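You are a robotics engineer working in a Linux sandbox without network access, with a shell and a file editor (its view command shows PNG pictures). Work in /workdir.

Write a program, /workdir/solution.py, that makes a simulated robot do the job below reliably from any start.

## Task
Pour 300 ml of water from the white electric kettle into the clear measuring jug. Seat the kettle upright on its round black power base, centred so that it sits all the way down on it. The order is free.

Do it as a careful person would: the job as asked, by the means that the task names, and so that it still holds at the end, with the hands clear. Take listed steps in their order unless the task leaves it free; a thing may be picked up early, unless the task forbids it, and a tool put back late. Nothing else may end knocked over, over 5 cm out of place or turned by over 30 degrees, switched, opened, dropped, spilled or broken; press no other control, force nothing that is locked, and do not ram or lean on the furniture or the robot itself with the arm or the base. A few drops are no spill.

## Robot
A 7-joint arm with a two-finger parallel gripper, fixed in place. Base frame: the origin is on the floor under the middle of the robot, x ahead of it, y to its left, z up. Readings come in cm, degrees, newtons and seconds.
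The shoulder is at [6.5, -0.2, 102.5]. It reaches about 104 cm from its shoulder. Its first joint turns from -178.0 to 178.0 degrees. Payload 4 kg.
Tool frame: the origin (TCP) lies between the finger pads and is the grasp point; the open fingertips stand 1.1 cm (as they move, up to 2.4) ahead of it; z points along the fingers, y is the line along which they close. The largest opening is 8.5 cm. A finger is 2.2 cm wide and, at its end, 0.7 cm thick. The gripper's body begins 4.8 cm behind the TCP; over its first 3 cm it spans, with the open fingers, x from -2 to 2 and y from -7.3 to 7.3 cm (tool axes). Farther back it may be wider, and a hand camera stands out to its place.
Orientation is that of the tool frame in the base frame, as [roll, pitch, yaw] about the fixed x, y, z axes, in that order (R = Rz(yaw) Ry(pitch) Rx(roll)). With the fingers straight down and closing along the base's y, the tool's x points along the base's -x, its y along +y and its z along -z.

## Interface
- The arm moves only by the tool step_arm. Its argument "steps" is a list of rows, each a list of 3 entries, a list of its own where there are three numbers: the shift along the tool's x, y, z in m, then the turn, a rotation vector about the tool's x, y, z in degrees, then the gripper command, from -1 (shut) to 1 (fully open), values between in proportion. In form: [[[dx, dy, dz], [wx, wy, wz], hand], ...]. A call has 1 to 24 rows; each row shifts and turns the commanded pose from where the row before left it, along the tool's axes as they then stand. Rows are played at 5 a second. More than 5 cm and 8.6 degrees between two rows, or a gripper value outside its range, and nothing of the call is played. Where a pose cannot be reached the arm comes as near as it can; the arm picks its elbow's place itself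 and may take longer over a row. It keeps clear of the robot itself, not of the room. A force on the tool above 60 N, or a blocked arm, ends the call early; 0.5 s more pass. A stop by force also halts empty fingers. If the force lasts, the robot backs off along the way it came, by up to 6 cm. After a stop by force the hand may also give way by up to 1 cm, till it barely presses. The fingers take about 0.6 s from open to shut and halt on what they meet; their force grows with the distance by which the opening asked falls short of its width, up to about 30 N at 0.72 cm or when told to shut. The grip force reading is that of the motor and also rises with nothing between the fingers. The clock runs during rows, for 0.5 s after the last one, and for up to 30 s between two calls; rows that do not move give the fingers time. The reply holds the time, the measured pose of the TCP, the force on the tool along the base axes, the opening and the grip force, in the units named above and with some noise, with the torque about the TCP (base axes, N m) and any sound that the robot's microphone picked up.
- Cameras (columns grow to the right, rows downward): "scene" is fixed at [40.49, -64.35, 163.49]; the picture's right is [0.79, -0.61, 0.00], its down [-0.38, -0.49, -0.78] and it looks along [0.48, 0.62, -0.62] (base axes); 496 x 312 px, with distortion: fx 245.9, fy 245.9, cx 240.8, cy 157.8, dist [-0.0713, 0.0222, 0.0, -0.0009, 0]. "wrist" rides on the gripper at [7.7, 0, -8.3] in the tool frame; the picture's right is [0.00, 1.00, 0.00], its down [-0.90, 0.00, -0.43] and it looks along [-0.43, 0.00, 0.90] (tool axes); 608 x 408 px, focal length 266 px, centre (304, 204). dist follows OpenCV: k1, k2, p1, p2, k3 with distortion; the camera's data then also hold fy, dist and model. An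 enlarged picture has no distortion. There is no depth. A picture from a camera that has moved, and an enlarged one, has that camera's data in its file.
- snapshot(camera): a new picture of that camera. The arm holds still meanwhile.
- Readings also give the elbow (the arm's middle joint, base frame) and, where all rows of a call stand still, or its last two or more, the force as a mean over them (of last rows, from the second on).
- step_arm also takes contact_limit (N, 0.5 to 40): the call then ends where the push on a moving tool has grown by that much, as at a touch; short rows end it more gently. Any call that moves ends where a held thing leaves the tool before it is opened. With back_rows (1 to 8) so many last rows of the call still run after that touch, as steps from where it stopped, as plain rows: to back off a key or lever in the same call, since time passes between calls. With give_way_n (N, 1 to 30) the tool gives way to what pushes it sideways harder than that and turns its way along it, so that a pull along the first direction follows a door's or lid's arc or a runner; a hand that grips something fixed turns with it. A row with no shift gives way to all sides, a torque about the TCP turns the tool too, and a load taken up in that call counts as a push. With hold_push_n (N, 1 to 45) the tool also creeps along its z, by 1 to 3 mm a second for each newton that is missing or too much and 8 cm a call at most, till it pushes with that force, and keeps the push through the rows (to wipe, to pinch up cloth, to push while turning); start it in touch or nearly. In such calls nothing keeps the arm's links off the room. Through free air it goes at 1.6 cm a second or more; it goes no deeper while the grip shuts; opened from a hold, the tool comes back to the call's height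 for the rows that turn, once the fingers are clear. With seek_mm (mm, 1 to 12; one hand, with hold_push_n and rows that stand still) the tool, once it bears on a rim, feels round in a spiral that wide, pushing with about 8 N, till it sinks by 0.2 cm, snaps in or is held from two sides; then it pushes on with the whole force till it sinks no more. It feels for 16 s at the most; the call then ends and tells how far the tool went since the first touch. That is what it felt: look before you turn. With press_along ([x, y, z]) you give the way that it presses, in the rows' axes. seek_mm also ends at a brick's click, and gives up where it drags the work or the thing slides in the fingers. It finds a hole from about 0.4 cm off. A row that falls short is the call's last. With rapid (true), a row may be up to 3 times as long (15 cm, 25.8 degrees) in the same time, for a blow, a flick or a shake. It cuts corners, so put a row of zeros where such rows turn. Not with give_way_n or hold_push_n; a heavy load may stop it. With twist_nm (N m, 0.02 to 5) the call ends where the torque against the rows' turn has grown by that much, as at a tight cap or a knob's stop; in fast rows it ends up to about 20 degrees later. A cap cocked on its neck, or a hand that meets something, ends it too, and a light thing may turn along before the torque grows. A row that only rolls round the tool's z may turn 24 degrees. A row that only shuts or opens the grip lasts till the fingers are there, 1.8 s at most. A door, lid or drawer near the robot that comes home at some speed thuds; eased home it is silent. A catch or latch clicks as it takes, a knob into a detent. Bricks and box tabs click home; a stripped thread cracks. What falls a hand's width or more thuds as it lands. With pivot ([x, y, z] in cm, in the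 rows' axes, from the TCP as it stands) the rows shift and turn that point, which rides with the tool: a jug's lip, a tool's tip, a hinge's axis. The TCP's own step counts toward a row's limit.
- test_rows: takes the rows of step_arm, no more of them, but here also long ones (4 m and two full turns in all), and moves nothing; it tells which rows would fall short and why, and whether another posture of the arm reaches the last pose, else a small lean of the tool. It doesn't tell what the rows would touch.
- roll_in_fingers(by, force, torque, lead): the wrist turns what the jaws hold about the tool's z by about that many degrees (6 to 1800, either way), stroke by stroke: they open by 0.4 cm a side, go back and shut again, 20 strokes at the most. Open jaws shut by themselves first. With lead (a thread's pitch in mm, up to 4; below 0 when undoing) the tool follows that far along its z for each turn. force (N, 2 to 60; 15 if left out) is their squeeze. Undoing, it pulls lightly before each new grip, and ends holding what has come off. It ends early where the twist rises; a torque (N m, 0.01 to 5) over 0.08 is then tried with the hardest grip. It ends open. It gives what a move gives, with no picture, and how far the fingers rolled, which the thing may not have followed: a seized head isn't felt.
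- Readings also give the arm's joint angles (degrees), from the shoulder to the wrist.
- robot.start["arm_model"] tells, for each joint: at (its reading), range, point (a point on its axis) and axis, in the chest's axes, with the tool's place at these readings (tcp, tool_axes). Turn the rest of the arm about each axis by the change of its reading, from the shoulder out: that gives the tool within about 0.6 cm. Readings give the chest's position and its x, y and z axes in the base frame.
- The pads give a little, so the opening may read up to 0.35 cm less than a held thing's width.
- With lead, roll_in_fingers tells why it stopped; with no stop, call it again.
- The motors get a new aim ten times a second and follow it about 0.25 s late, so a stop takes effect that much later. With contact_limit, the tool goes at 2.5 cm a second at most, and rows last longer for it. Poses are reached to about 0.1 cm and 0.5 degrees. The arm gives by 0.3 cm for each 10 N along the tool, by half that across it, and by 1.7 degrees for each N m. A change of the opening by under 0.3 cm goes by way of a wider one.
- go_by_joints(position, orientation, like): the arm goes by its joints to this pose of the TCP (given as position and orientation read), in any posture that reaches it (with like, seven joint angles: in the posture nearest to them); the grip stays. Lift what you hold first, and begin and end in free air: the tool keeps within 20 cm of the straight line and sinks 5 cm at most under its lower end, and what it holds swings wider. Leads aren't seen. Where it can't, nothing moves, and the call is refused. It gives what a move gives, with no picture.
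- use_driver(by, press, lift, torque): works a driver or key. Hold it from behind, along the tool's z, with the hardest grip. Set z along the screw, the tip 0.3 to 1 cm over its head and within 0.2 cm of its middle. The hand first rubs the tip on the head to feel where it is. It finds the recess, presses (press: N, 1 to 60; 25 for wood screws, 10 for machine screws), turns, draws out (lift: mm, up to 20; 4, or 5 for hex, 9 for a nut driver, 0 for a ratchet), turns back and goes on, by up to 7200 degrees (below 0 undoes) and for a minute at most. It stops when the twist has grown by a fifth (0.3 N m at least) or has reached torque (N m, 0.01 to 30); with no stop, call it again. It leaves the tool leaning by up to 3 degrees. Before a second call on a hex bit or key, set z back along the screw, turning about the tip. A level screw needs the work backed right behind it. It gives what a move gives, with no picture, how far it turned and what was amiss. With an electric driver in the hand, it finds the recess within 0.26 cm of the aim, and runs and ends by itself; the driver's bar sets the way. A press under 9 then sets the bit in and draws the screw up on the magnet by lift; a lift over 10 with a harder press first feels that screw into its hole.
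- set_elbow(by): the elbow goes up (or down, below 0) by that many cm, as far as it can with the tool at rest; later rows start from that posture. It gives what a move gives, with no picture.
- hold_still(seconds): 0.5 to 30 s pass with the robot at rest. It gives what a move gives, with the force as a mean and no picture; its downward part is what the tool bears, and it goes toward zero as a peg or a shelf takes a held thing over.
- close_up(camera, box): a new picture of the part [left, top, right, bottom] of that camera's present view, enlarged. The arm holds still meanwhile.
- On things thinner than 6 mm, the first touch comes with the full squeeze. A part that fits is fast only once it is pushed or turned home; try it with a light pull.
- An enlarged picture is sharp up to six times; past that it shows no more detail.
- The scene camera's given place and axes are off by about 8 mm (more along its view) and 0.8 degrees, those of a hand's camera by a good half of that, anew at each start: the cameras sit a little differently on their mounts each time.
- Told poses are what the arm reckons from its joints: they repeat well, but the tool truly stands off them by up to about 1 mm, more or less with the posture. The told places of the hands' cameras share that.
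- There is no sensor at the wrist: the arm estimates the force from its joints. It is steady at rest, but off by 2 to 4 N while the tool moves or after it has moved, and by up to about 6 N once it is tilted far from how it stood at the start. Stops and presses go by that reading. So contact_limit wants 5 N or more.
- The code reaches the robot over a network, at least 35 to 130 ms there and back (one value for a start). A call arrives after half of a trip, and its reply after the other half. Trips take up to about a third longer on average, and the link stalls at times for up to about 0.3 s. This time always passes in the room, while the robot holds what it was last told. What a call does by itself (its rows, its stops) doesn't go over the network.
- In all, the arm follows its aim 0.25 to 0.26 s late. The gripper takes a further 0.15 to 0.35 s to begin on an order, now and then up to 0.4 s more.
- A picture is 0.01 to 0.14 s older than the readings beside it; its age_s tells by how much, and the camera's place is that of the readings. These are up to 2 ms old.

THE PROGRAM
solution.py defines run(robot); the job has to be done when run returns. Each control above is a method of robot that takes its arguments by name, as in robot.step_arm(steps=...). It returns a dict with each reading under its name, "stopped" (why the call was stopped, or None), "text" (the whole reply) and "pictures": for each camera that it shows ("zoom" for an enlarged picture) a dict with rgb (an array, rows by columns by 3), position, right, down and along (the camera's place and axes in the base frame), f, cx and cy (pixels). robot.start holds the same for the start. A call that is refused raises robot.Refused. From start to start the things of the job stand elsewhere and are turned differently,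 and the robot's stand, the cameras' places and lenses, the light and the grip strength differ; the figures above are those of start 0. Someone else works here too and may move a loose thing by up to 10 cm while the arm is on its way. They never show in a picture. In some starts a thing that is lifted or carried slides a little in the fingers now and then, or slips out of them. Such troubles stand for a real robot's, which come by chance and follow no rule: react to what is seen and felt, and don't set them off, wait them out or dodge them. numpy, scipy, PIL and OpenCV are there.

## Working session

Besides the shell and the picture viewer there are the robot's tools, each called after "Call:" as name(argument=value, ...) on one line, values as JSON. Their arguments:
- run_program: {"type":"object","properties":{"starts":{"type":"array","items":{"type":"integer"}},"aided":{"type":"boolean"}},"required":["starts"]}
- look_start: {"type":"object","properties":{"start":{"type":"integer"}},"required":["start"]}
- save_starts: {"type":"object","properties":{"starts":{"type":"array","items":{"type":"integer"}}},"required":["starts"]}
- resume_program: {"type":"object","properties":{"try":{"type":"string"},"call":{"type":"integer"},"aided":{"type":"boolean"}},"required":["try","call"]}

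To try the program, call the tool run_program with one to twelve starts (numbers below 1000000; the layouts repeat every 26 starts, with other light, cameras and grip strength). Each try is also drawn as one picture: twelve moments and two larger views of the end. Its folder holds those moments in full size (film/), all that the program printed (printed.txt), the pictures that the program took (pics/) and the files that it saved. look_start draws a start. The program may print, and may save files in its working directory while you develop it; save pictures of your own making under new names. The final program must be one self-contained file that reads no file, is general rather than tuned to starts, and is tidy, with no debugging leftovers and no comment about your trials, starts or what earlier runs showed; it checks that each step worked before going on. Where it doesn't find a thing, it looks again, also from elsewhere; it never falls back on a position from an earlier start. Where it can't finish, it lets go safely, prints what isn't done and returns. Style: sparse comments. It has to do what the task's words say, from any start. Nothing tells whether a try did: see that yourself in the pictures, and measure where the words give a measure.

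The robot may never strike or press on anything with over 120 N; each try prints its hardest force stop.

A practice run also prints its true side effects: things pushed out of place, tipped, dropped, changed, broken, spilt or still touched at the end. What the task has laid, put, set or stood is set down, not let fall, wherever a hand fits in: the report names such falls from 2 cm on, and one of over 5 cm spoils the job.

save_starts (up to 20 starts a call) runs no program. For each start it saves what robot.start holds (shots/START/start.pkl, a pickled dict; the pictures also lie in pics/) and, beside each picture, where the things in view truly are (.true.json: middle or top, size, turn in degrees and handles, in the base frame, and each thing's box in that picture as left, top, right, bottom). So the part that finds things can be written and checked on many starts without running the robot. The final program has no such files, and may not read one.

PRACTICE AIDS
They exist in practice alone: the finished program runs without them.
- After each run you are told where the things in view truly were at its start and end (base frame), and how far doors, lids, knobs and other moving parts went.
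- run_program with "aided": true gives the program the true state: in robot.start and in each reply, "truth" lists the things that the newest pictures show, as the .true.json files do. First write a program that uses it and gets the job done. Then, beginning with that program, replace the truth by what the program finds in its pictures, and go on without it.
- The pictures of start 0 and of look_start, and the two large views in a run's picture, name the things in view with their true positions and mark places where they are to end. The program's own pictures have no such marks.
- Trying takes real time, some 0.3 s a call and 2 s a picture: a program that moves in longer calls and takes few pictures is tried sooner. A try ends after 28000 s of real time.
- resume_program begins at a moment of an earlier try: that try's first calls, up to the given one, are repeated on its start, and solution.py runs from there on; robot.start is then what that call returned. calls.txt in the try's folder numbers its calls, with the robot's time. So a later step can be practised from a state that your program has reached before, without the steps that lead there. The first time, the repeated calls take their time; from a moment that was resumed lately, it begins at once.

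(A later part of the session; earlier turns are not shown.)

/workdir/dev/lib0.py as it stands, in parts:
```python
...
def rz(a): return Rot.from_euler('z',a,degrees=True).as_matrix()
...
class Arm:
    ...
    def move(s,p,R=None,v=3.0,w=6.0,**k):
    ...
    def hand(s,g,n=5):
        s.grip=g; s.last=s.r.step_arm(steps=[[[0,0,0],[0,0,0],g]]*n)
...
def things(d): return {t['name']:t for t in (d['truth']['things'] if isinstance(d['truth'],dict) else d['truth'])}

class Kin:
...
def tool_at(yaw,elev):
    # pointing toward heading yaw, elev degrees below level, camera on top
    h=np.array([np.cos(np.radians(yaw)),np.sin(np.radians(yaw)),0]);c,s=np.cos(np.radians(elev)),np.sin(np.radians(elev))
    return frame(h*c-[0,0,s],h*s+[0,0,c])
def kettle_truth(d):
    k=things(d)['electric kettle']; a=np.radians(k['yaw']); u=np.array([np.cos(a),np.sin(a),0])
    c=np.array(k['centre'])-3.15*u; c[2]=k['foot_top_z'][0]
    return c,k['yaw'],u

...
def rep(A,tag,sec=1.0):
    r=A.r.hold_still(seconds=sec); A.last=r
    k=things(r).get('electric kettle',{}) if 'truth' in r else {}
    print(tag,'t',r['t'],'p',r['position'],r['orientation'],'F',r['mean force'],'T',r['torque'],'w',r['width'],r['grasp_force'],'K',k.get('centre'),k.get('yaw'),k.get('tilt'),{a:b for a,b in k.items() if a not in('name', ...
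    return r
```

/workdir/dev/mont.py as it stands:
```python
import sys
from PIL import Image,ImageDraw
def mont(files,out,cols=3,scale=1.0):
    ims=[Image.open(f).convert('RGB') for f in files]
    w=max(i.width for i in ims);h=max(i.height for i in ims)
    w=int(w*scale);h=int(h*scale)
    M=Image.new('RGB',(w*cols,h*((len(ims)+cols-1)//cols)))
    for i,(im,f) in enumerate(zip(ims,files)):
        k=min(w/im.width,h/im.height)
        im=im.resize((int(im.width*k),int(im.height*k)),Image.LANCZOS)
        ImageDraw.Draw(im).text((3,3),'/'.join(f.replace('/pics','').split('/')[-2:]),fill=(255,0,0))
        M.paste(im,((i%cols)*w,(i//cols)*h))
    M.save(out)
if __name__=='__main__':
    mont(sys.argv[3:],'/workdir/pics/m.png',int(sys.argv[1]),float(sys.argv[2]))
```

View /workdir/pics/m.png

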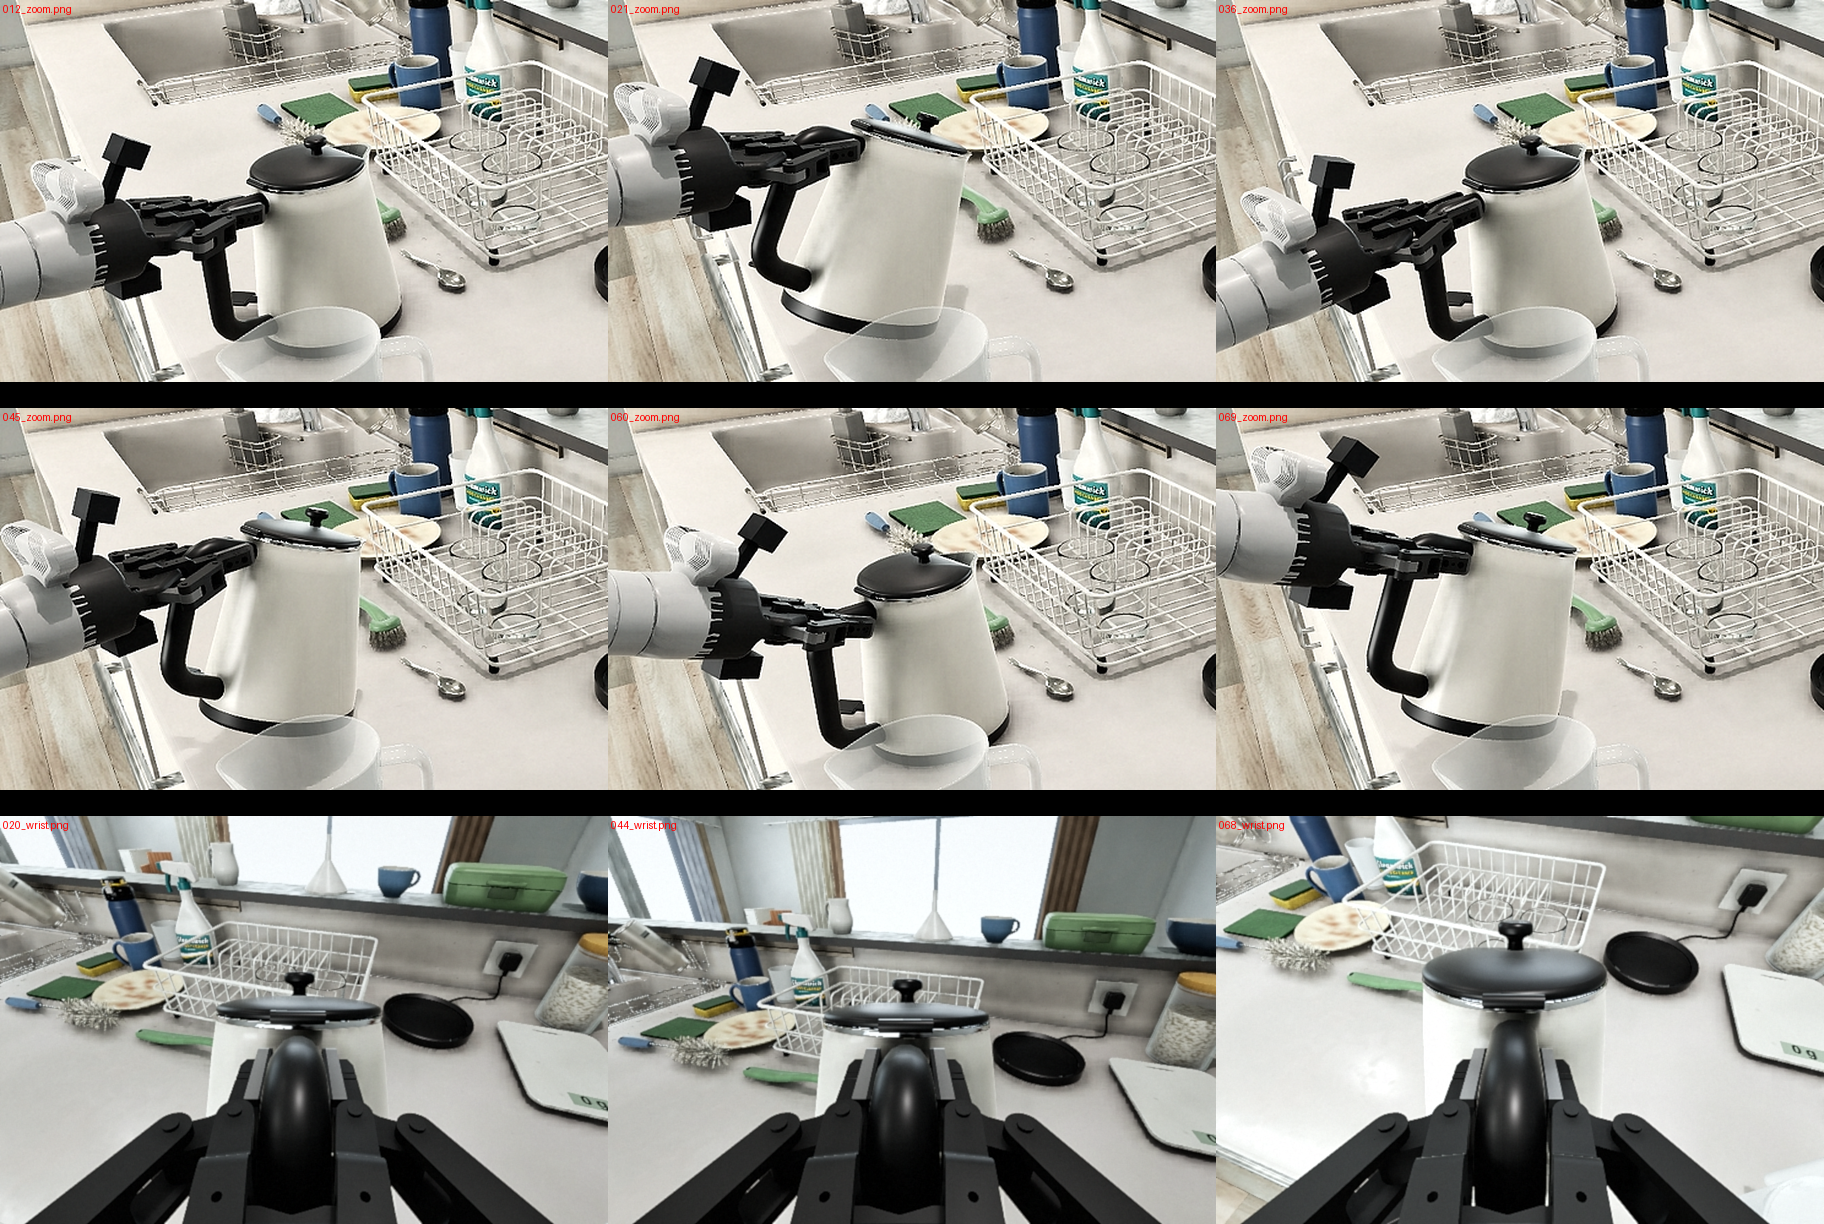

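```bash
cd /workdir/dev; cat > e5.py <<'E'
def run(robot):
    A=Arm(robot); K=Kin(robot.start); Z=np.array([0,0,1.])
    first=True
    for name,elev,roll,gu,gz,depth,op,cl in (('A1',0,0,12.3,14.0,0,0.4,-1),('A2',35,0,12.4,13.0,0,0.4,-1),('D45',0,45,11.3,17.0,0,0.3,-1),('D',0,90,9.3,18.1,0,0.3,-1),('B',0,90,9.3,11.5,0.3,-0.5,1)):
        c,yaw,u=kettle_truth(A.last)
        R=tool_at(yaw+90,elev)@rz(roll); g=c+gu*u+gz*Z+depth*R[:,2]
        if first: A.move(g-R[:,2]*10+Z*18,tool_at(yaw+90,50)); first=False
        A.move(g-R[:,2]*9,R); A.hand(op)
        A.move(g,R,v=1.0,contact_limit=8); g=A.p.copy()
        print('=====',name,R[:,0].round(2),u.round(2))
        rep(A,'open')
        A.hand(cl); rep(A,'shut')
        A.move(g+Z*2,v=0.5); rep(A,'up2')
        A.move(g+Z*7,v=0.7); rep(A,'up7',3)
        robot.snapshot(camera='wrist'); robot.close_up(camera='scene',box=[170,70,300,170])
        A.move(g+Z*0,v=0.5); rep(A,'down')
        A.hand(op); A.move(g-R[:,2]*9,v=1)
E
cat lib0.py e5.py > ../solution.py
```

```text
(no output)
```

Call:
run_program(starts=[23], aided=true)

```text
start 23: the program ran to its end; ended at 9 s after 3 calls; force stops 0; side effects: none; picture: runs/009_start23/film.png
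truly, at the start (base frame, cm): electric kettle middle [58.7, -7.4, 97.8], turned -95.0 degrees; measuring jug middle [36.9, -36.2, 95.2], turned 27.0 degrees; kettle base top [76.2, -50.3, 89.7], turned -129.0 degrees; kettle lid middle [59.0, -4.6, 107.9], turned to -0.0 degrees (shut 0.0, open 82.0); kettle switch middle [48.9, -8.9, 90.2], turned to -0.0 degrees (shut 0.0, open 14.0); dish cloth middle [28.0, -51.0, 89.4], its own corners [[29.1, -46.9, 88.1], [22.4, -48.3, 88.1], [28.0, -61.2, 88.1], [42.8, -49.7, 88.1]], 30% lying open
truly, at the end (base frame, cm): electric kettle middle [58.7, -7.4, 97.8], turned -95.0 degrees; measuring jug middle [36.9, -36.2, 95.2], turned 27.0 degrees; kettle base top [76.2, -50.3, 89.7], turned -129.0 degrees; kettle lid middle [59.0, -4.6, 107.9], turned to -0.0 degrees (shut 0.0, open 82.0); kettle switch middle [48.9, -8.9, 90.2], turned to -0.0 degrees (shut 0.0, open 14.0); teaspoon middle [74.6, -18.7, 88.7], turned -127.0 degrees; top drawer middle [64.6, -18.6, 76.6], slid to 0.0 (shut 0.0, open 47.5); tumbler middle [84.6, -27.3, 95.0], turned -135.0 degrees
truly, parts that move: kettle lid turns from 0 (shut) to 82 (open) degrees: -0 at the start, -0 to -0 on the way, -0 at the end; kettle switch turns from 0 (shut) to 14 (open) degrees: -0 at the start, -0 to -0 on the way, -0 at the end; top drawer slides from 0 (shut) to 475 (open) mm: 0 at the start, 0 to 0 on the way, 0 at the end
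STOP None ['row 6 (row 6: joint 4 at its end (1 is at the shoulder); short by 1.0 cm and 3.0 degrees)']
```

```bash
cd /workdir/runs/009_start23; cut -c1-170 printed.txt; cd pics; python3 /workdir/dev/mont.py 4 0.75 $(ls *zoom.png) $(ls *wrist.png | sed -n 2,9p)
```

```text
STOP None ['row 6 (row 6: joint 4 at its end (1 is at the shoulder); short by 1.0 cm and 3.0 degrees)']ls: cannot access '*zoom.png': No such file or directory
Traceback (most recent call last):
  File "/workdir/dev/mont.py", line 15, in <module>
    mont(sys.argv[3:],'/workdir/pics/m.png',int(sys.argv[1]),float(sys.argv[2]))
    ~~~~^^^^^^^^^^^^^^^^^^^^^^^^^^^^^^^^^^^^^^^^^^^^^^^^^^^^^^^^^^^^^^^^^^^^^^^^
  File "/workdir/dev/mont.py", line 5, in mont
    w=max(i.width for i in ims);h=max(i.height for i in ims)
ValueError: max() iterable argument is empty
```

View /workdir/pics/m.png

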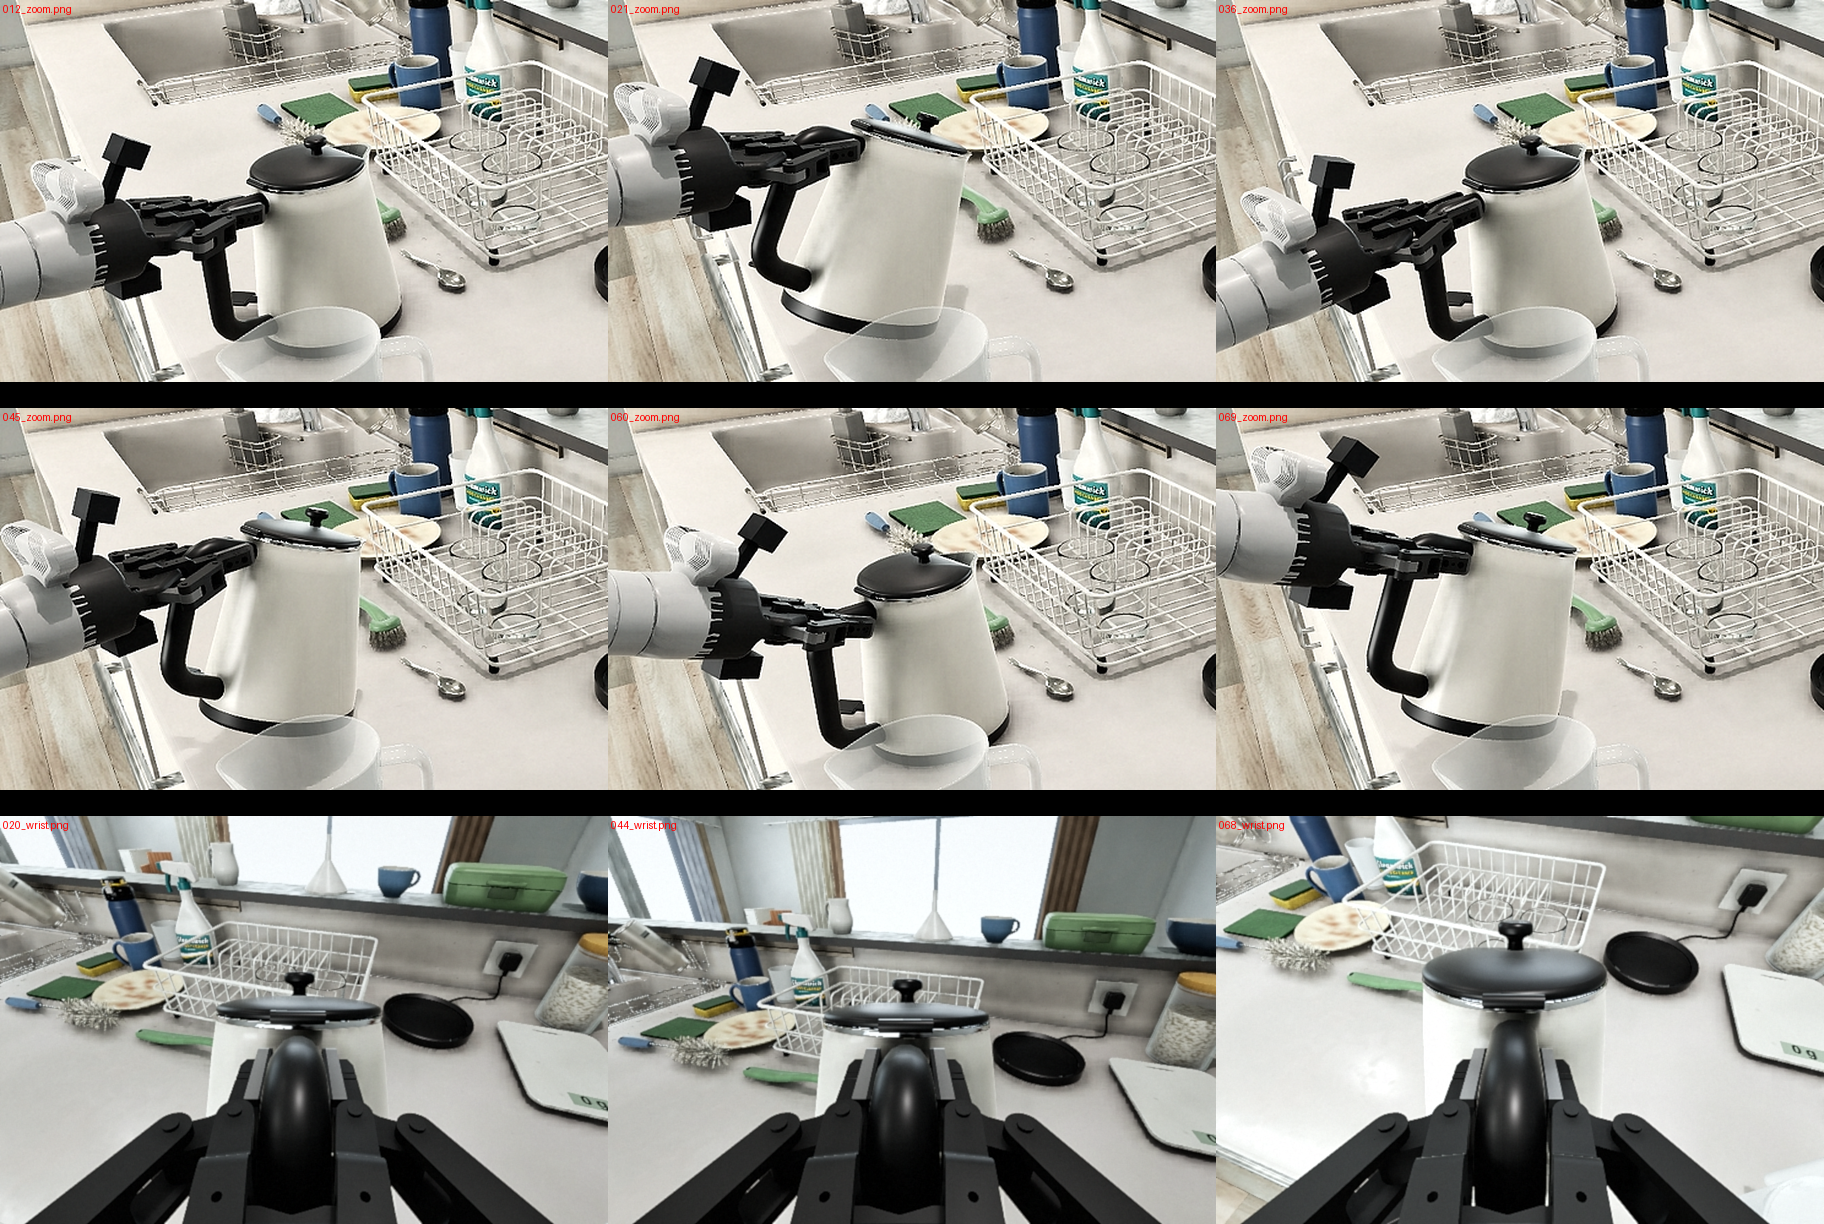

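```bash
cd /workdir/dev; sed -i 's/R\[:,2\]\*9/R[:,2]*7/g; s/box=\[170,70,300,170\]/box=[130,90,290,210]/' e5.py; cat lib0.py e5.py > ../solution.py
```

```text
(no output)
```

Call:
run_program(starts=[12], aided=true)

```text
start 12: the program ran to its end; ended at 165 s after 81 calls; force stops 0; side effects: none; picture: runs/010_start12/film.png
truly, at the start (base frame, cm): electric kettle middle [41.2, 44.7, 97.8], turned 12.0 degrees; measuring jug middle [45.4, 1.5, 95.2], turned 72.0 degrees; kettle base top [90.2, 13.2, 91.0], turned -83.0 degrees; kettle lid middle [38.4, 44.1, 107.9], turned to -0.0 degrees (shut 0.0, open 82.0); kettle switch middle [45.6, 35.8, 90.2], turned to -0.0 degrees (shut 0.0, open 14.0)
truly, at the end (base frame, cm): electric kettle middle [41.1, 47.5, 97.8], turned 28.0 degrees; measuring jug middle [45.4, 1.5, 95.2], turned 72.0 degrees; kettle base top [90.2, 13.2, 91.0], turned -83.0 degrees; kettle switch middle [47.7, 40.1, 90.2], turned to 0.0 degrees (shut 0.0, open 14.0); kettle lid middle [38.6, 46.3, 107.9], turned to -0.0 degrees (shut 0.0, open 82.0); teaspoon middle [61.0, 39.5, 88.7], turned -82.0 degrees; dish brush middle [60.7, 62.0, 90.0], turned -91.0 degrees; tumbler middle [74.2, 40.5, 95.0], turned -90.0 degrees; top drawer middle [53.8, 32.5, 76.6], slid to 0.0 (shut 0.0, open 47.5); tumbler middle [74.2, 50.0, 95.0], turned -90.0 degrees; dish rack middle [82.5, 54.0, 94.3], turned -90.0 degrees
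truly, parts that move: kettle lid turns from 0 (shut) to 82 (open) degrees: -0 at the start, -0 to -0 on the way, -0 at the end; kettle switch turns from 0 (shut) to 14 (open) degrees: -0 at the start, -0 to -0 on the way, 0 at the end; top drawer slides from 0 (shut) to 475 (open) mm: 0 at the start, 0 to 0 on the way, 0 at the end; second drawer slides from 0 (shut) to 475 (open) mm: 0 at the start, 0 to 0 on the way, 0 at the end
-0.12] w 2.55 40.7 K [41.8, 44.5, 104.2] 14.0 3 {} 
down t 64.2 p [50.36, 46.81, 101.1] [-178.9, -55.0, 102.1] F [-1.0, 1.18, -8.4] T [0.03, -1.01, 0.04] w 2.44 41.4 K [41.5, 44.8, 97.8] 13.0 0 {} 
===== D45 [0.69 0.16 0.71] [0.97 0.22 0.  ]
open t 79.6 p [49.6, 46.65, 104.91] [-90.0, -44.7, 12.9] F [-2.49, 0.04, -0.32] T [0.06, 0.05, -0.25] w 5.56 0.4 K [41.2, 46.7, 97.8] 25.0 0 {} 
shut t 83.3 p [49.53, 46.7, 104.89] [-89.9, -44.8, 12.9] F [-2.74, 1.92, -0.96] T [0.11, 0.01, -0.31] w 0.0 32.6 K [41.2, 46.9, 97.8] 26.0 0 {} 
up2 t 86.3 p [49.51, 46.69, 106.86] [-89.9, -44.8, 12.9] F [-1.59, 2.65, -1.3] T [0.04, 0.17, -0.11] w 0.0 32.1 K [41.2, 46.9, 97.8] 26.0 0 {} 
up7 t 92.2 p [49.56, 46.69, 111.84] [-89.9, -44.8, 12.9] F [-3.96, 1.39, -2.22] T [0.14, 0.06, -0.54] w 0.0 33.0 K [41.2, 46.9, 97.8] 26.0 0 {} 
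down t 97.5 p [49.54, 46.66, 104.92] [-89.9, -44.8, 12.9] F [-2.53, 2.25, -0.03] T [-0.11, -0.04, -0.26] w 0.0 32.9 K [41.2, 46.9, 97.8] 26.0 0 {} 
===== D [0.9  0.44 0.  ] [0.9  0.44 0.  ]
open t 110.9 p [46.74, 49.61, 106.0] [-90.0, 0.1, 25.6] F [-3.39, 0.96, -0.6] T [0.03, -0.04, -0.38] w 5.56 0.0 K [41.2, 46.9, 97.8] 26.0 0 {} 
shut t 114.7 p [46.73, 49.57, 105.87] [-90.0, 0.7, 25.6] F [-4.28, 1.85, -0.55] T [-0.26, 0.19, -0.22] w 2.68 40.2 K [41.2, 47.0, 97.8] 27.0 0 {} 
up2 t 117.7 p [46.8, 49.61, 107.82] [-90.1, -1.4, 25.6] F [-2.36, 2.42, -15.65] T [0.63, -0.6, -0.11] w 2.65 37.8 K [42.2, 47.4, 99.0] 27.0 7 {} 
up7 t 123.8 p [46.82, 49.59, 112.9] [-90.0, 0.1, 25.8] F [-1.8, 2.9, -15.28] T [0.44, -0.87, -0.12] w 2.65 38.1 K [42.1, 47.4, 104.2] 27.0 6 {} 
down t 129.1 p [46.84, 49.61, 106.19] [-90.0, 2.5, 25.7] F [-0.64, 3.66, -0.7] T [-0.46, 0.47, 0.0] w 2.65 37.5 K [41.5, 47.1, 98.0] 27.0 1 {} 
===== B [0.89 0.45 0.  ] [0.89 0.45 0.  ]
open t 141.8 p [46.26, 49.95, 99.36] [-90.0, 3.9, 26.7] F [-2.42, 1.24, 0.02] T [0.05, 0.06, -0.18] w 2.16 0.0 K [41.3, 47.1, 97.8] 27.0 0 {} 
shut t 145.9 p [46.29, 49.95, 99.28] [-89.9, 4.0, 26.8] F [-1.49, 2.25, -4.52] T [0.1, 0.22, -0.09] w 8.53 0.0 K [41.4, 47.0, 97.8] 26.0 0 {} 
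up2 t 148.9 p [46.39, 50.01, 101.14] [-89.9, 3.0, 26.8] F [-3.14, 0.93, -14.06] T [0.56, -0.15, -0.21] w 8.45 0.0 K [41.7, 47.1, 98.6] 26.0 4 {} 
up7 t 154.8 p [46.71, 50.2, 105.99] [-90.0, 2.4, 26.7] F [-2.35, 1.19, -15.19] T [0.51, -0.68, -0.21] w 8.4 0.1 K [41.9, 47.6, 102.8] 24.0 8 {} 
down t 160.1 p [46.27, 49.9, 99.31] [-89.9, 3.8, 26.8] F [-1.98, 1.34, -1.78] T [-0.05, 0.08, -0.11] w 8.55 0.1 K [41.1, 47.5, 97.8] 27.0 0 {}
```

```bash
cd /workdir/runs/010_start12; cut -c1-170 printed.txt | head -13; cd pics; python3 /workdir/dev/mont.py 3 0.9 $(ls *zoom.png) $(ls *wrist.png | sed -n '2p;3p;5p;6p')
```

```text
===== A1 [0. 0. 1.] [0.98 0.21 0.  ]
open t 13.2 p [50.13, 46.61, 101.96] [-136.1, -90.0, 58.0] F [-2.35, 0.82, -1.21] T [0.0, 0.14, -0.33] w 6.01 0.1 K [41.2, 44.7, 97.8] 12.0 0 {} 
shut t 17.1 p [50.12, 46.61, 101.97] [95.2, -89.1, -173.4] F [-3.54, 1.63, -1.75] T [0.3, -0.58, -0.29] w 2.37 40.6 K [41.3, 44.7, 97.8] 13.0 0 {} 
up2 t 20.1 p [50.21, 46.65, 103.89] [-137.9, -89.9, 59.8] F [-1.98, 1.66, -15.42] T [0.43, -1.18, -0.34] w 2.65 40.7 K [41.8, 44.9, 98.7] 12.0 5 {} 
up7 t 26.0 p [50.22, 46.63, 108.86] [-161.9, -90.0, 83.7] F [-3.59, 1.89, -16.06] T [0.57, -1.34, -0.5] w 2.76 40.6 K [42.1, 44.9, 103.2] 13.0 8 {} 
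down t 31.3 p [50.2, 46.69, 102.37] [-92.0, -89.2, 13.8] F [-2.01, 2.07, 2.27] T [0.09, -0.7, -0.16] w 2.44 40.0 K [41.4, 44.7, 97.8] 13.0 0 {} 
===== A2 [-0.13  0.56  0.82] [0.97 0.22 0.  ]
open t 45.3 p [50.48, 46.78, 100.91] [-179.8, -54.9, 102.7] F [-0.91, 1.28, 0.47] T [-0.13, -0.09, 0.05] w 5.95 0.1 K [41.4, 44.7, 97.8] 13.0 0 {} 
shut t 49.1 p [50.51, 46.82, 100.91] [177.9, -54.8, 104.8] F [-0.62, 1.41, -0.22] T [0.07, -0.91, -0.08] w 2.37 40.8 K [41.6, 44.8, 97.8] 13.0 1 {} 
up2 t 52.3 p [50.5, 46.81, 102.74] [-179.6, -55.0, 102.6] F [-0.49, 1.15, -14.51] T [0.25, -1.5, -0.23] w 2.55 41.1 K [41.8, 44.6, 99.1] 14.0 3 {} 
up7 t 58.9 p [50.4, 46.8, 107.97] [-179.9, -54.8, 102.8] F [-1.68, 1.95, -15.33] T [0.43, -1.47, -0.12] w 2.55 40.7 K [41.8, 44.5, 104.2] 14.0 3 {} 
down t 64.2 p [50.36, 46.81, 101.1] [-178.9, -55.0, 102.1] F [-1.0, 1.18, -8.4] T [0.03, -1.01, 0.04] w 2.44 41.4 K [41.5, 44.8, 97.8] 13.0 0 {} 
===== D45 [0.69 0.16 0.71] [0.97 0.22 0.  ]
```

View /workdir/pics/m.png

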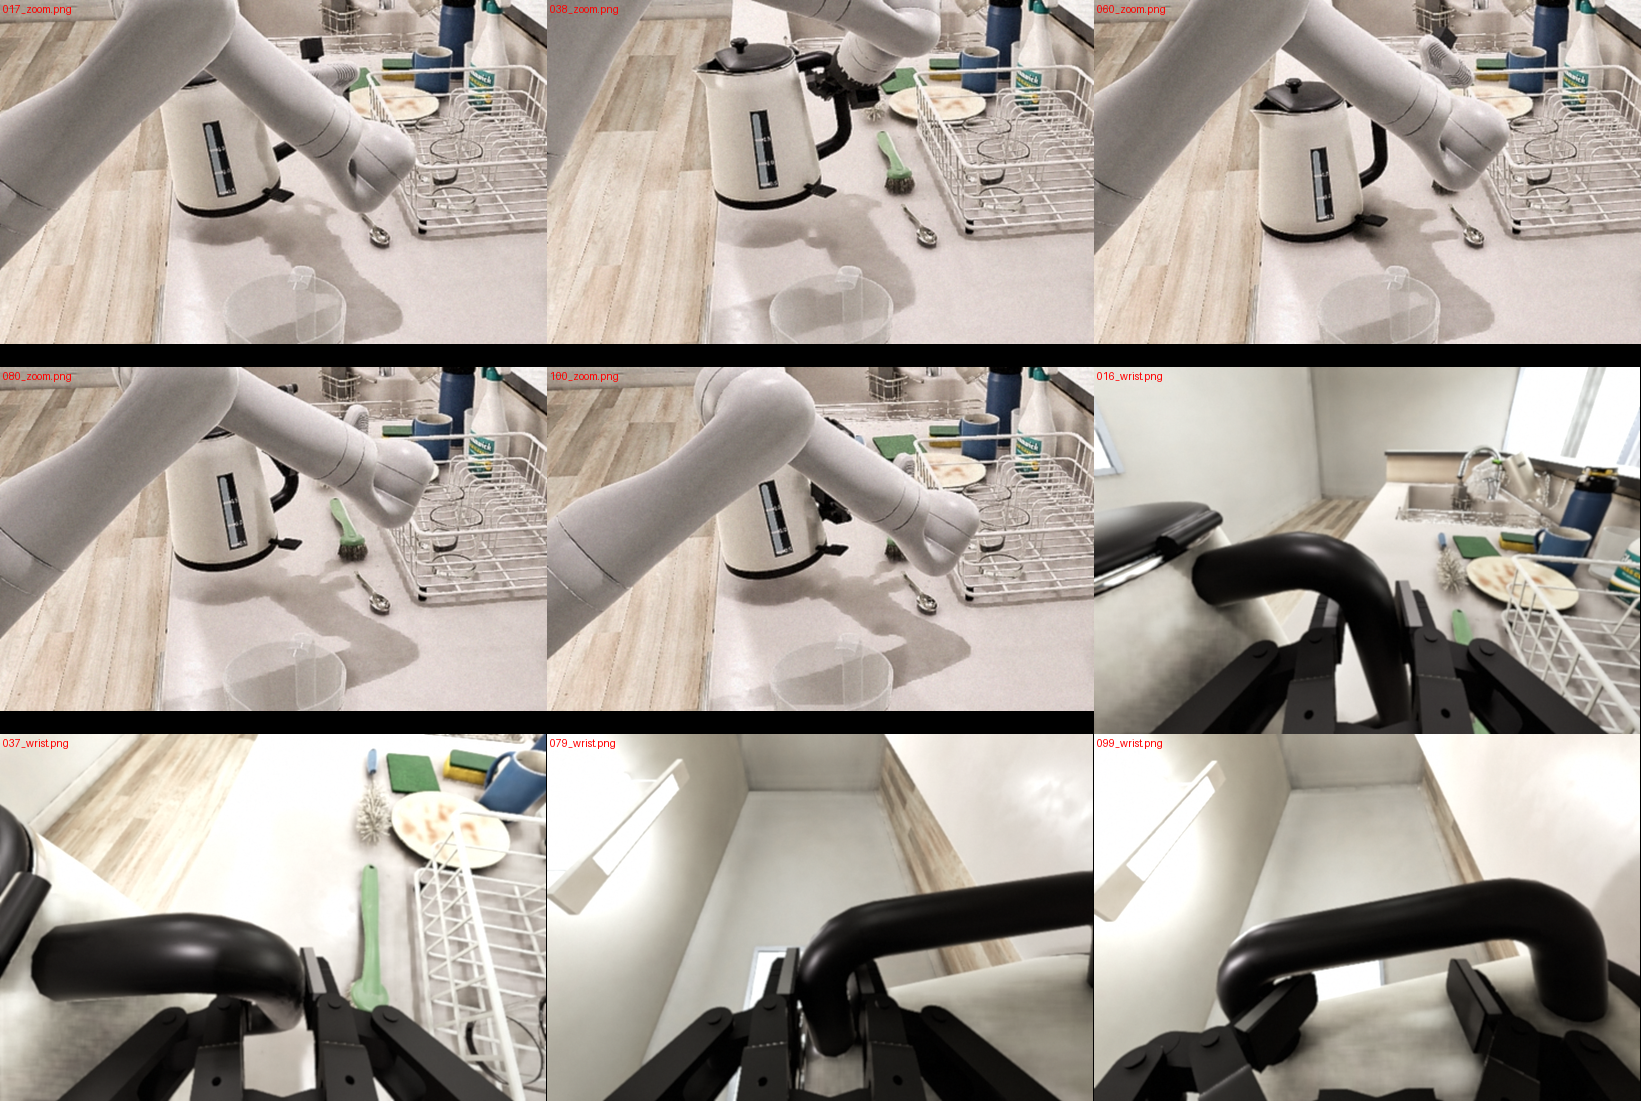

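```bash
cd /workdir/dev; cat > e6.py <<'E'
def kframe(yaw,tilt):
    return rz(yaw)@Rot.from_euler('y',-tilt,degrees=True).as_matrix()
def run(robot):
    A=Arm(robot); K=Kin(robot.start); Z=np.array([0,0,1.])
    c,yaw,u=kettle_truth(A.last)
    j=things(A.last)['measuring jug']; a=np.radians(j['yaw']); J=np.array(j['centre'])-1.6*np.array([np.cos(a),np.sin(a),0])
    G=tool_at(90,42); gp=np.array([12.5,0,12.5]); lip=np.array([-8,0,19.6])
    Rk=kframe(yaw,0); R=Rk@G; g=c+Rk@gp
    A.move(g-R[:,2]*10+Z*14,tool_at(yaw+90,55))
    A.move(g-R[:,2]*7,R); A.hand(0.3)
    A.move(g,R,v=1.0,contact_limit=8); g=A.p.copy()
    rep(A,'open'); A.hand(-1); rep(A,'shut')
    A.move(g+Z*2,v=0.5); A.move(g+Z*7,v=0.7); rep(A,'up')
    def put(L,yaw,tilt,**k):
        Rk=kframe(yaw,tilt); A.move(L+Rk@(gp-lip),Rk@G,**k)
    y=-50; u=kframe(y,0)[:,0]
    put(np.array([42,20,126.]),-10,0,v=1.5,w=3)
    L=np.r_[J[:2],0]+2*u
    put(L+Z*126,y,0,v=1.5,w=3); rep(A,'over')
    put(L+5*u+Z*116,y,15,v=1.0,w=2); rep(A,'15')
    put(L+Z*108,y,30,v=1.0,w=2); rep(A,'30')
    for t in range(32,74,2):
        put(L+Z*106.5,y,t,v=0.5,w=1)
        F=[A.last['force'][2]]
        for i in range(4): F.append(robot.hold_still(seconds=0.5)['mean force'][2])
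        r=rep(A,str(t),0.5); print('   ',F,{k:v for k,v in things(r)['measuring jug'].items() if k not in('size','handles','name','box','foot_top_z')},[k for k in r if k not in robot.start])
        if t%6==0: robot.close_up(camera='scene',box=[150,120,320,270])
    robot.snapshot(camera='wrist')
    put(L+Z*108,y,30,v=1.0,w=2); rep(A,'30')
    put(L+5*u+Z*116,y,15,v=1.0,w=2); rep(A,'15')
    put(L+Z*126,y,0,v=1.5,w=3); rep(A,'over')
    put(np.array([42,20,126.]),-10,0,v=1.5,w=3)
    A.move(g+Z*5,R,v=1.5,w=3);rep(A,'up'); A.move(g,R,v=.5);rep(A,'down'); A.hand(0.3); A.move(g-R[:,2]*9,R)
    robot.close_up(camera='scene',box=[170,170,260,270])
    A.move([45,20,120],tool_at(60,60))
    for e,d,z in((60,6,114),(30,10,104)):
        A.move(np.r_[J[:2],z]-d*kframe(50,0)[:,0],tool_at(50,e)); robot.snapshot(camera='wrist')
    print(A.last['truth'])
E
cat lib0.py e6.py > ../solution.py
```

```text
(no output)
```

Call:
run_program(starts=[12], aided=true)

```text
start 12: the program ran to its end; ended at 238 s after 170 calls; force stops 0; side effects: none; picture: runs/011_start12/film.png
truly, at the start (base frame, cm): electric kettle middle [41.2, 44.7, 97.8], turned 12.0 degrees; measuring jug middle [45.4, 1.5, 95.2], turned 72.0 degrees; kettle base top [90.2, 13.2, 91.0], turned -83.0 degrees; kettle lid middle [38.4, 44.1, 107.9], turned to -0.0 degrees (shut 0.0, open 82.0); kettle switch middle [45.6, 35.8, 90.2], turned to -0.0 degrees (shut 0.0, open 14.0)
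truly, at the end (base frame, cm): electric kettle middle [41.5, 44.9, 97.8], turned 12.0 degrees; measuring jug middle [45.4, 1.5, 95.2], turned 72.0 degrees; kettle base top [90.2, 13.2, 91.0], turned -83.0 degrees; dish cloth middle [50.9, -16.3, 89.4], its own corners [[48.8, -12.6, 88.1], [45.0, -18.3, 88.1], [58.1, -23.5, 88.1], [60.4, -4.9, 88.1]], 30% lying open; kitchen scale tare button middle [67.6, -8.4, 89.9], slid to -0.0 (shut 0.0, open 0.2); kitchen scale middle [76.1, -2.7, 88.9], turned -89.0 degrees; teapot middle [79.0, -22.5, 93.9], turned 0.0 degrees; teapot lid middle [79.4, -22.5, 100.9], turned 0.0 degrees
truly, parts that move: kettle lid turns from 0 (shut) to 82 (open) degrees: -0 at the start, -0 to -0 on the way, -0 at the end; kettle switch turns from 0 (shut) to 14 (open) degrees: -0 at the start, -0 to -0 on the way, 0 at the end; top drawer slides from 0 (shut) to 475 (open) mm: 0 at the start, 0 to 0 on the way, 0 at the end; second drawer slides from 0 (shut) to 475 (open) mm: 0 at the start, 0 to 0 on the way, 0 at the end; kitchen scale tare button slides from 0 (shut) to 2 (open) mm: -0 at the start, -0 to -0 on the way, -0 at the end; dial turns from 0 (shut) to 355 (open) degrees: 0 at the start, 0 to 0 on the way, 0 at the end
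-14.3, -14.19, -13.94, -13.92, -13.85] {'centre': [45.4, 1.5, 95.2], 'yaw': 72.0, 'tilt': 0} ['mean force']
72 t 192.8 p [54.57, -11.43, 123.81] [102.5, -13.2, 86.7] F [-4.37, 0.0, -15.25] T [0.18, -0.04, -0.06] w 2.29 40.8 K [54.2, -10.9, 114.3] -49.0 68 {} 
    [-14.7, -15.39, -15.47, -15.46, -15.32] {'centre': [45.4, 1.5, 95.2], 'yaw': 72.0, 'tilt': 0} ['mean force']
30 t 200.3 p [59.83, -17.79, 112.16] [138.8, -39.9, 69.3] F [-3.03, -0.4, -15.48] T [-0.78, -1.19, -0.19] w 2.29 41.0 K [55.6, -12.6, 105.4] -50.0 27 {} 
15 t 204.3 p [63.28, -21.91, 114.45] [158.2, -45.9, 56.0] F [-3.08, 0.79, -15.2] T [-0.92, -1.1, -0.18] w 2.31 40.3 K [58.1, -15.5, 109.6] -50.0 13 {} 
over t 208.6 p [59.27, -17.02, 118.94] [179.4, -48.0, 40.7] F [-2.19, 0.18, -13.92] T [-1.05, -1.11, -0.09] w 2.37 41.4 K [53.3, -10.0, 116.2] -49.0 1 {} 
up t 221.7 p [50.42, 46.82, 105.44] [179.8, -47.9, 102.0] F [-1.94, 0.2, -13.42] T [0.24, -1.69, -0.18] w 2.52 40.5 K [41.6, 44.8, 102.2] 13.0 2 {} 
down t 225.9 p [50.43, 46.73, 100.78] [-179.5, -48.0, 101.4] F [0.24, 1.44, -3.15] T [0.24, -1.13, -0.26] w 2.52 39.9 K [41.5, 44.8, 97.8] 12.0 0 {} 
[{'name': 'electric kettle', 'centre': [41.5, 44.9, 97.8], 'size': [21.9, 15.6, 19.6], 'yaw': 12.0, 'tilt': 0, 'foot_top_z': [88.0, 107.6], 'handles': [[50.7, 46.9, 99.3]]}, {'name': 'measuring jug', 'centre': [45.4, 1.5, 95.2], 'size': [17.3, 12.0, 14.5], 'yaw': 72.0, 'tilt': 0, 'foot_top_z': [88.0, 102.5], 'handles': [[47.9, 9.1, 96.0]]}, {'name': 'kettle base', 'top': [90.2, 13.2, 91.0], 'size': [2.0, 2.0], 'yaw': -83.0}, {'name': 'dish cloth', 'centre': [50.9, -16.3, 89.4], 'corners': [[62.2, -6.9, 88.6], [44.2, -11.4, 89.5], [44.7, -24.3, 88.7], [58.1, -25.6, 88.9]], 'top_z': 92.3, 'own_corners': [[48.8, -12.6, 88.1], [45.0, -18.3, 88.1], [58.1, -23.5, 88.1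], [60.4, -4.9, 88.1]], 'lies_open': 0.3}, {'name': 'kitchen scale tare button', 'centre': [67.6, -8.4, 89.9], 'handles': [[67.6, -8.4, 90.1]], 'moves': 'slides', 'axis': [0.0, 0.0, -1.0], 'now': -0.0, 'shut_open': [0.0, 0.2]}, {'name': 'kitchen scale', 'centre': [76.1, -2.7, 88.9], 'size': [17.0, 22.0, 1.8], 'yaw': -89.0, 'tilt': 0, 'foot_top_z': [88.0, 89.8]}, {'name': 'teapot', 'centre': [79.0, -22.5, 93.9], 'size': [25.3, 14.0, 11.9], 'yaw': 0.0, 'tilt': 0, 'foot_top_z': [88.0, 99.9], 'handles': [[91.1, -22.5, 94.8]]}, {'name': 'teapot lid', 'centre': [79.4, -22.5, 100.9], 'size': [8.6, 8.6, 4.0], 'yaw': 0.0, 'tilt': 0, 'foot_top_z': [98.9, 102.9], 'handles': [[79.4, -22.5, 102.5]]}]
```

```bash
cd /workdir/runs/011_start12; head -49 printed.txt | sed 's/{.centre.*//; s/p \[[^]]*\] \[[^]]*\]//' | paste -sd' ' | sed 's/ \([0-9a-z]*\) t /\n\1 t /g' | cut -c1-200; cd pics; python3 /workdir/dev/mont.py 3 0.95 $(ls *zoom.png | tail -6) $(ls *wrist.png | tail -3)
```

```text
open t 12.6  F [-1.24, 0.22, -0.33] T [0.03, 0.13, -0.16] w 5.51 0.0 K [41.2, 44.7, 97.8] 12.0 0 {} 
shut t 16.5  F [-1.72, 2.13, -2.15] T [0.19, -0.83, -0.28] w 2.37 40.8 K [41.4, 44.7, 97.8] 13.0 0 {} 
up t 22.5  F [-0.25, 1.33, -14.93] T [0.27, -1.38, -0.13] w 2.39 40.7 K [41.4, 44.6, 104.8] 13.0 1 {} 
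over t 36.2  F [-2.49, 0.55, -13.85] T [-0.91, -1.14, -0.24] w 2.55 41.0 K [53.3, -10.5, 115.8] -48.0 3 {} 
15 t 40.2  F [-2.54, 1.16, -14.24] T [-0.94, -1.02, -0.33] w 2.52 40.8 K [58.0, -15.9, 109.2] -48.0 16 {} 
30 t 44.8  F [-2.51, 1.48, -13.51] T [-0.84, -0.75, -0.15] w 2.31 41.0 K [55.6, -12.7, 105.3] -50.0 27 {} 
32 t 51.5  F [-2.72, 1.23, -13.63] T [-0.73, -0.81, -0.24] w 2.31 40.3 K [55.6, -12.7, 104.3] -50.0 29 {}      [-13.5, -13.78, -13.41, -13.45, -13.62] 
34 t 58.3  F [-2.87, 0.82, -14.64] T [-0.65, -0.78, -0.31] w 2.31 41.2 K [55.6, -12.8, 104.8] -50.0 31 {}      [-14.8, -15.09, -14.6, -14.6, -14.64] 
36 t 64.9  F [-3.22, 1.41, -15.65] T [-0.65, -1.03, -0.37] w 2.31 41.1 K [55.6, -12.8, 105.4] -50.0 33 {}      [-15.7, -15.88, -15.77, -15.88, -15.87] 
38 t 71.9  F [-3.8, 0.25, -15.17] T [-0.45, -0.84, -0.15] w 2.29 40.7 K [55.6, -12.8, 105.9] -50.0 35 {}      [-16.3, -15.12, -15.01, -15.28, -15.19] 
40 t 78.5  F [-3.07, 0.47, -15.85] T [-0.55, -0.78, -0.26] w 2.29 41.2 K [55.7, -12.8, 106.4] -50.0 37 {}      [-15.7, -16.03, -15.79, -15.93, -15.89] 
42 t 85.3  F [-2.21, -0.5, -14.24] T [-0.43, -0.54, 0.03] w 2.29 40.2 K [55.7, -12.7, 106.9] -50.0 39 {}      [-15.1, -14.33, -14.45, -14.4, -14.35] 
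44 t 92.2  F [-4.21, -0.02, -13.36] T [-0.45, -0.6, -0.14] w 2.29 40.2 K [55.6, -12.8, 107.5] -50.0 41 {}      [-13.9, -13.48, -13.31, -13.35, -13.38] 
46 t 99.8  F [-3.43, -0.09, -13.91] T [-0.46, -0.67, -0.17] w 2.29 40.5 K [55.6, -12.8, 107.9] -50.0 43 {}      [-14.3, -14.14, -13.81, -13.84, -13.83] 
48 t 106.7  F [-3.01, -0.2, -14.82] T [-0.12, -0.67, -0.03] w 2.29 41.2 K [55.6, -12.7, 108.5] -50.0 45 {}      [-15.6, -15.07, -14.5, -14.55, -14.64] 
50 t 113.5  F [-4.37, 0.57, -14.13] T [-0.46, -0.59, -0.18] w 2.29 40.6 K [55.5, -12.6, 109.0] -50.0 47 {}      [-15.1, -14.79, -14.65, -14.52, -14.33] 
52 t 120.1  F [-2.63, 0.08, -14.09] T [-0.13, -0.31, -0.19] w 2.29 40.4 K [55.5, -12.5, 109.5] -50.0 49 {}      [-14.6, -14.43, -14.16, -14.1, -14.08] 
54 t 126.7  F [-3.43, 0.59, -14.84] T [-0.35, -0.56, -0.06] w 2.29 41.1 K [55.3, -12.5, 110.0] -49.0 50 {}      [-15.3, -15.07, -14.79, -14.81, -14.86] 
56 t 133.7  F [-3.92, 0.4, -13.95] T [-0.16, -0.42, -0.11] w 2.29 40.6 K [55.2, -12.3, 110.5] -50.0 52 {}      [-14.6, -14.09, -13.61, -13.66, -13.97] 
58 t 140.5  F [-3.33, 0.93, -14.88] T [-0.11, -0.3, -0.17] w 2.29 41.1 K [55.1, -12.2, 111.0] -49.0 54 {}      [-14.0, -14.06, -14.48, -14.71, -14.81] 
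60 t 147.2  F [-3.47, 0.7, -14.44] T [-0.01, -0.21, -0.04] w 2.29 40.6 K [55.0, -12.1, 111.4] -50.0 56 {}      [-14.5, -14.86, -14.55, -14.55, -14.45] 
62 t 158.0  F [-2.89, 0.1, -14.58] T [-0.09, -0.21, 0.01] w 2.29 41.0 K [54.9, -11.8, 111.9] -50.0 58 {}      [-14.8, -14.85, -14.62, -14.69, -14.76] 
64 t 165.6  F [-4.25, 0.61, -14.65] T [-0.05, -0.02, -0.05] w 2.29 40.7 K [54.8, -11.7, 112.5] -50.0 61 {}      [-14.7, -14.45, -14.51, -14.49, -14.55] 
66 t 172.2  F [-3.82, 0.28, -16.27] T [-0.02, -0.39, -0.21] w 2.29 41.0 K [54.7, -11.5, 113.0] -50.0 62 {}      [-16.6, -16.53, -16.47, -16.46, -16.29] 
68 t 179.2  F [-4.13, 0.35, -14.99] T [0.11, -0.22, -0.15] w 2.29 40.5 K [54.5, -11.3, 113.4] -50.0 64 {}      [-15.2, -14.99, -15.16, -14.97, -14.96] 
70 t 185.8  F [-4.24, 0.43, -13.83] T [-0.01, 0.02, -0.15] w 2.29 41.1 K [54.3, -11.1, 113.8] -49.0 66 {}      [-14.3, -14.19, -13.94, -13.92, -13.85] 
72 t 192.8  F [-4.37, 0.0, -15.25] T [0.18, -0.04, -0.06] w 2.29 40.8 K [54.2, -10.9, 114.3] -49.0 68 {}      [-14.7, -15.39, -15.47, -15.46, -15.32] 
30 t 200.3  F [-3.03, -0.4, -15.48] T [-0.78, -1.19, -0.19] w 2.29 41.0 K [55.6, -12.6, 105.4] -50.0 27 {} 
```

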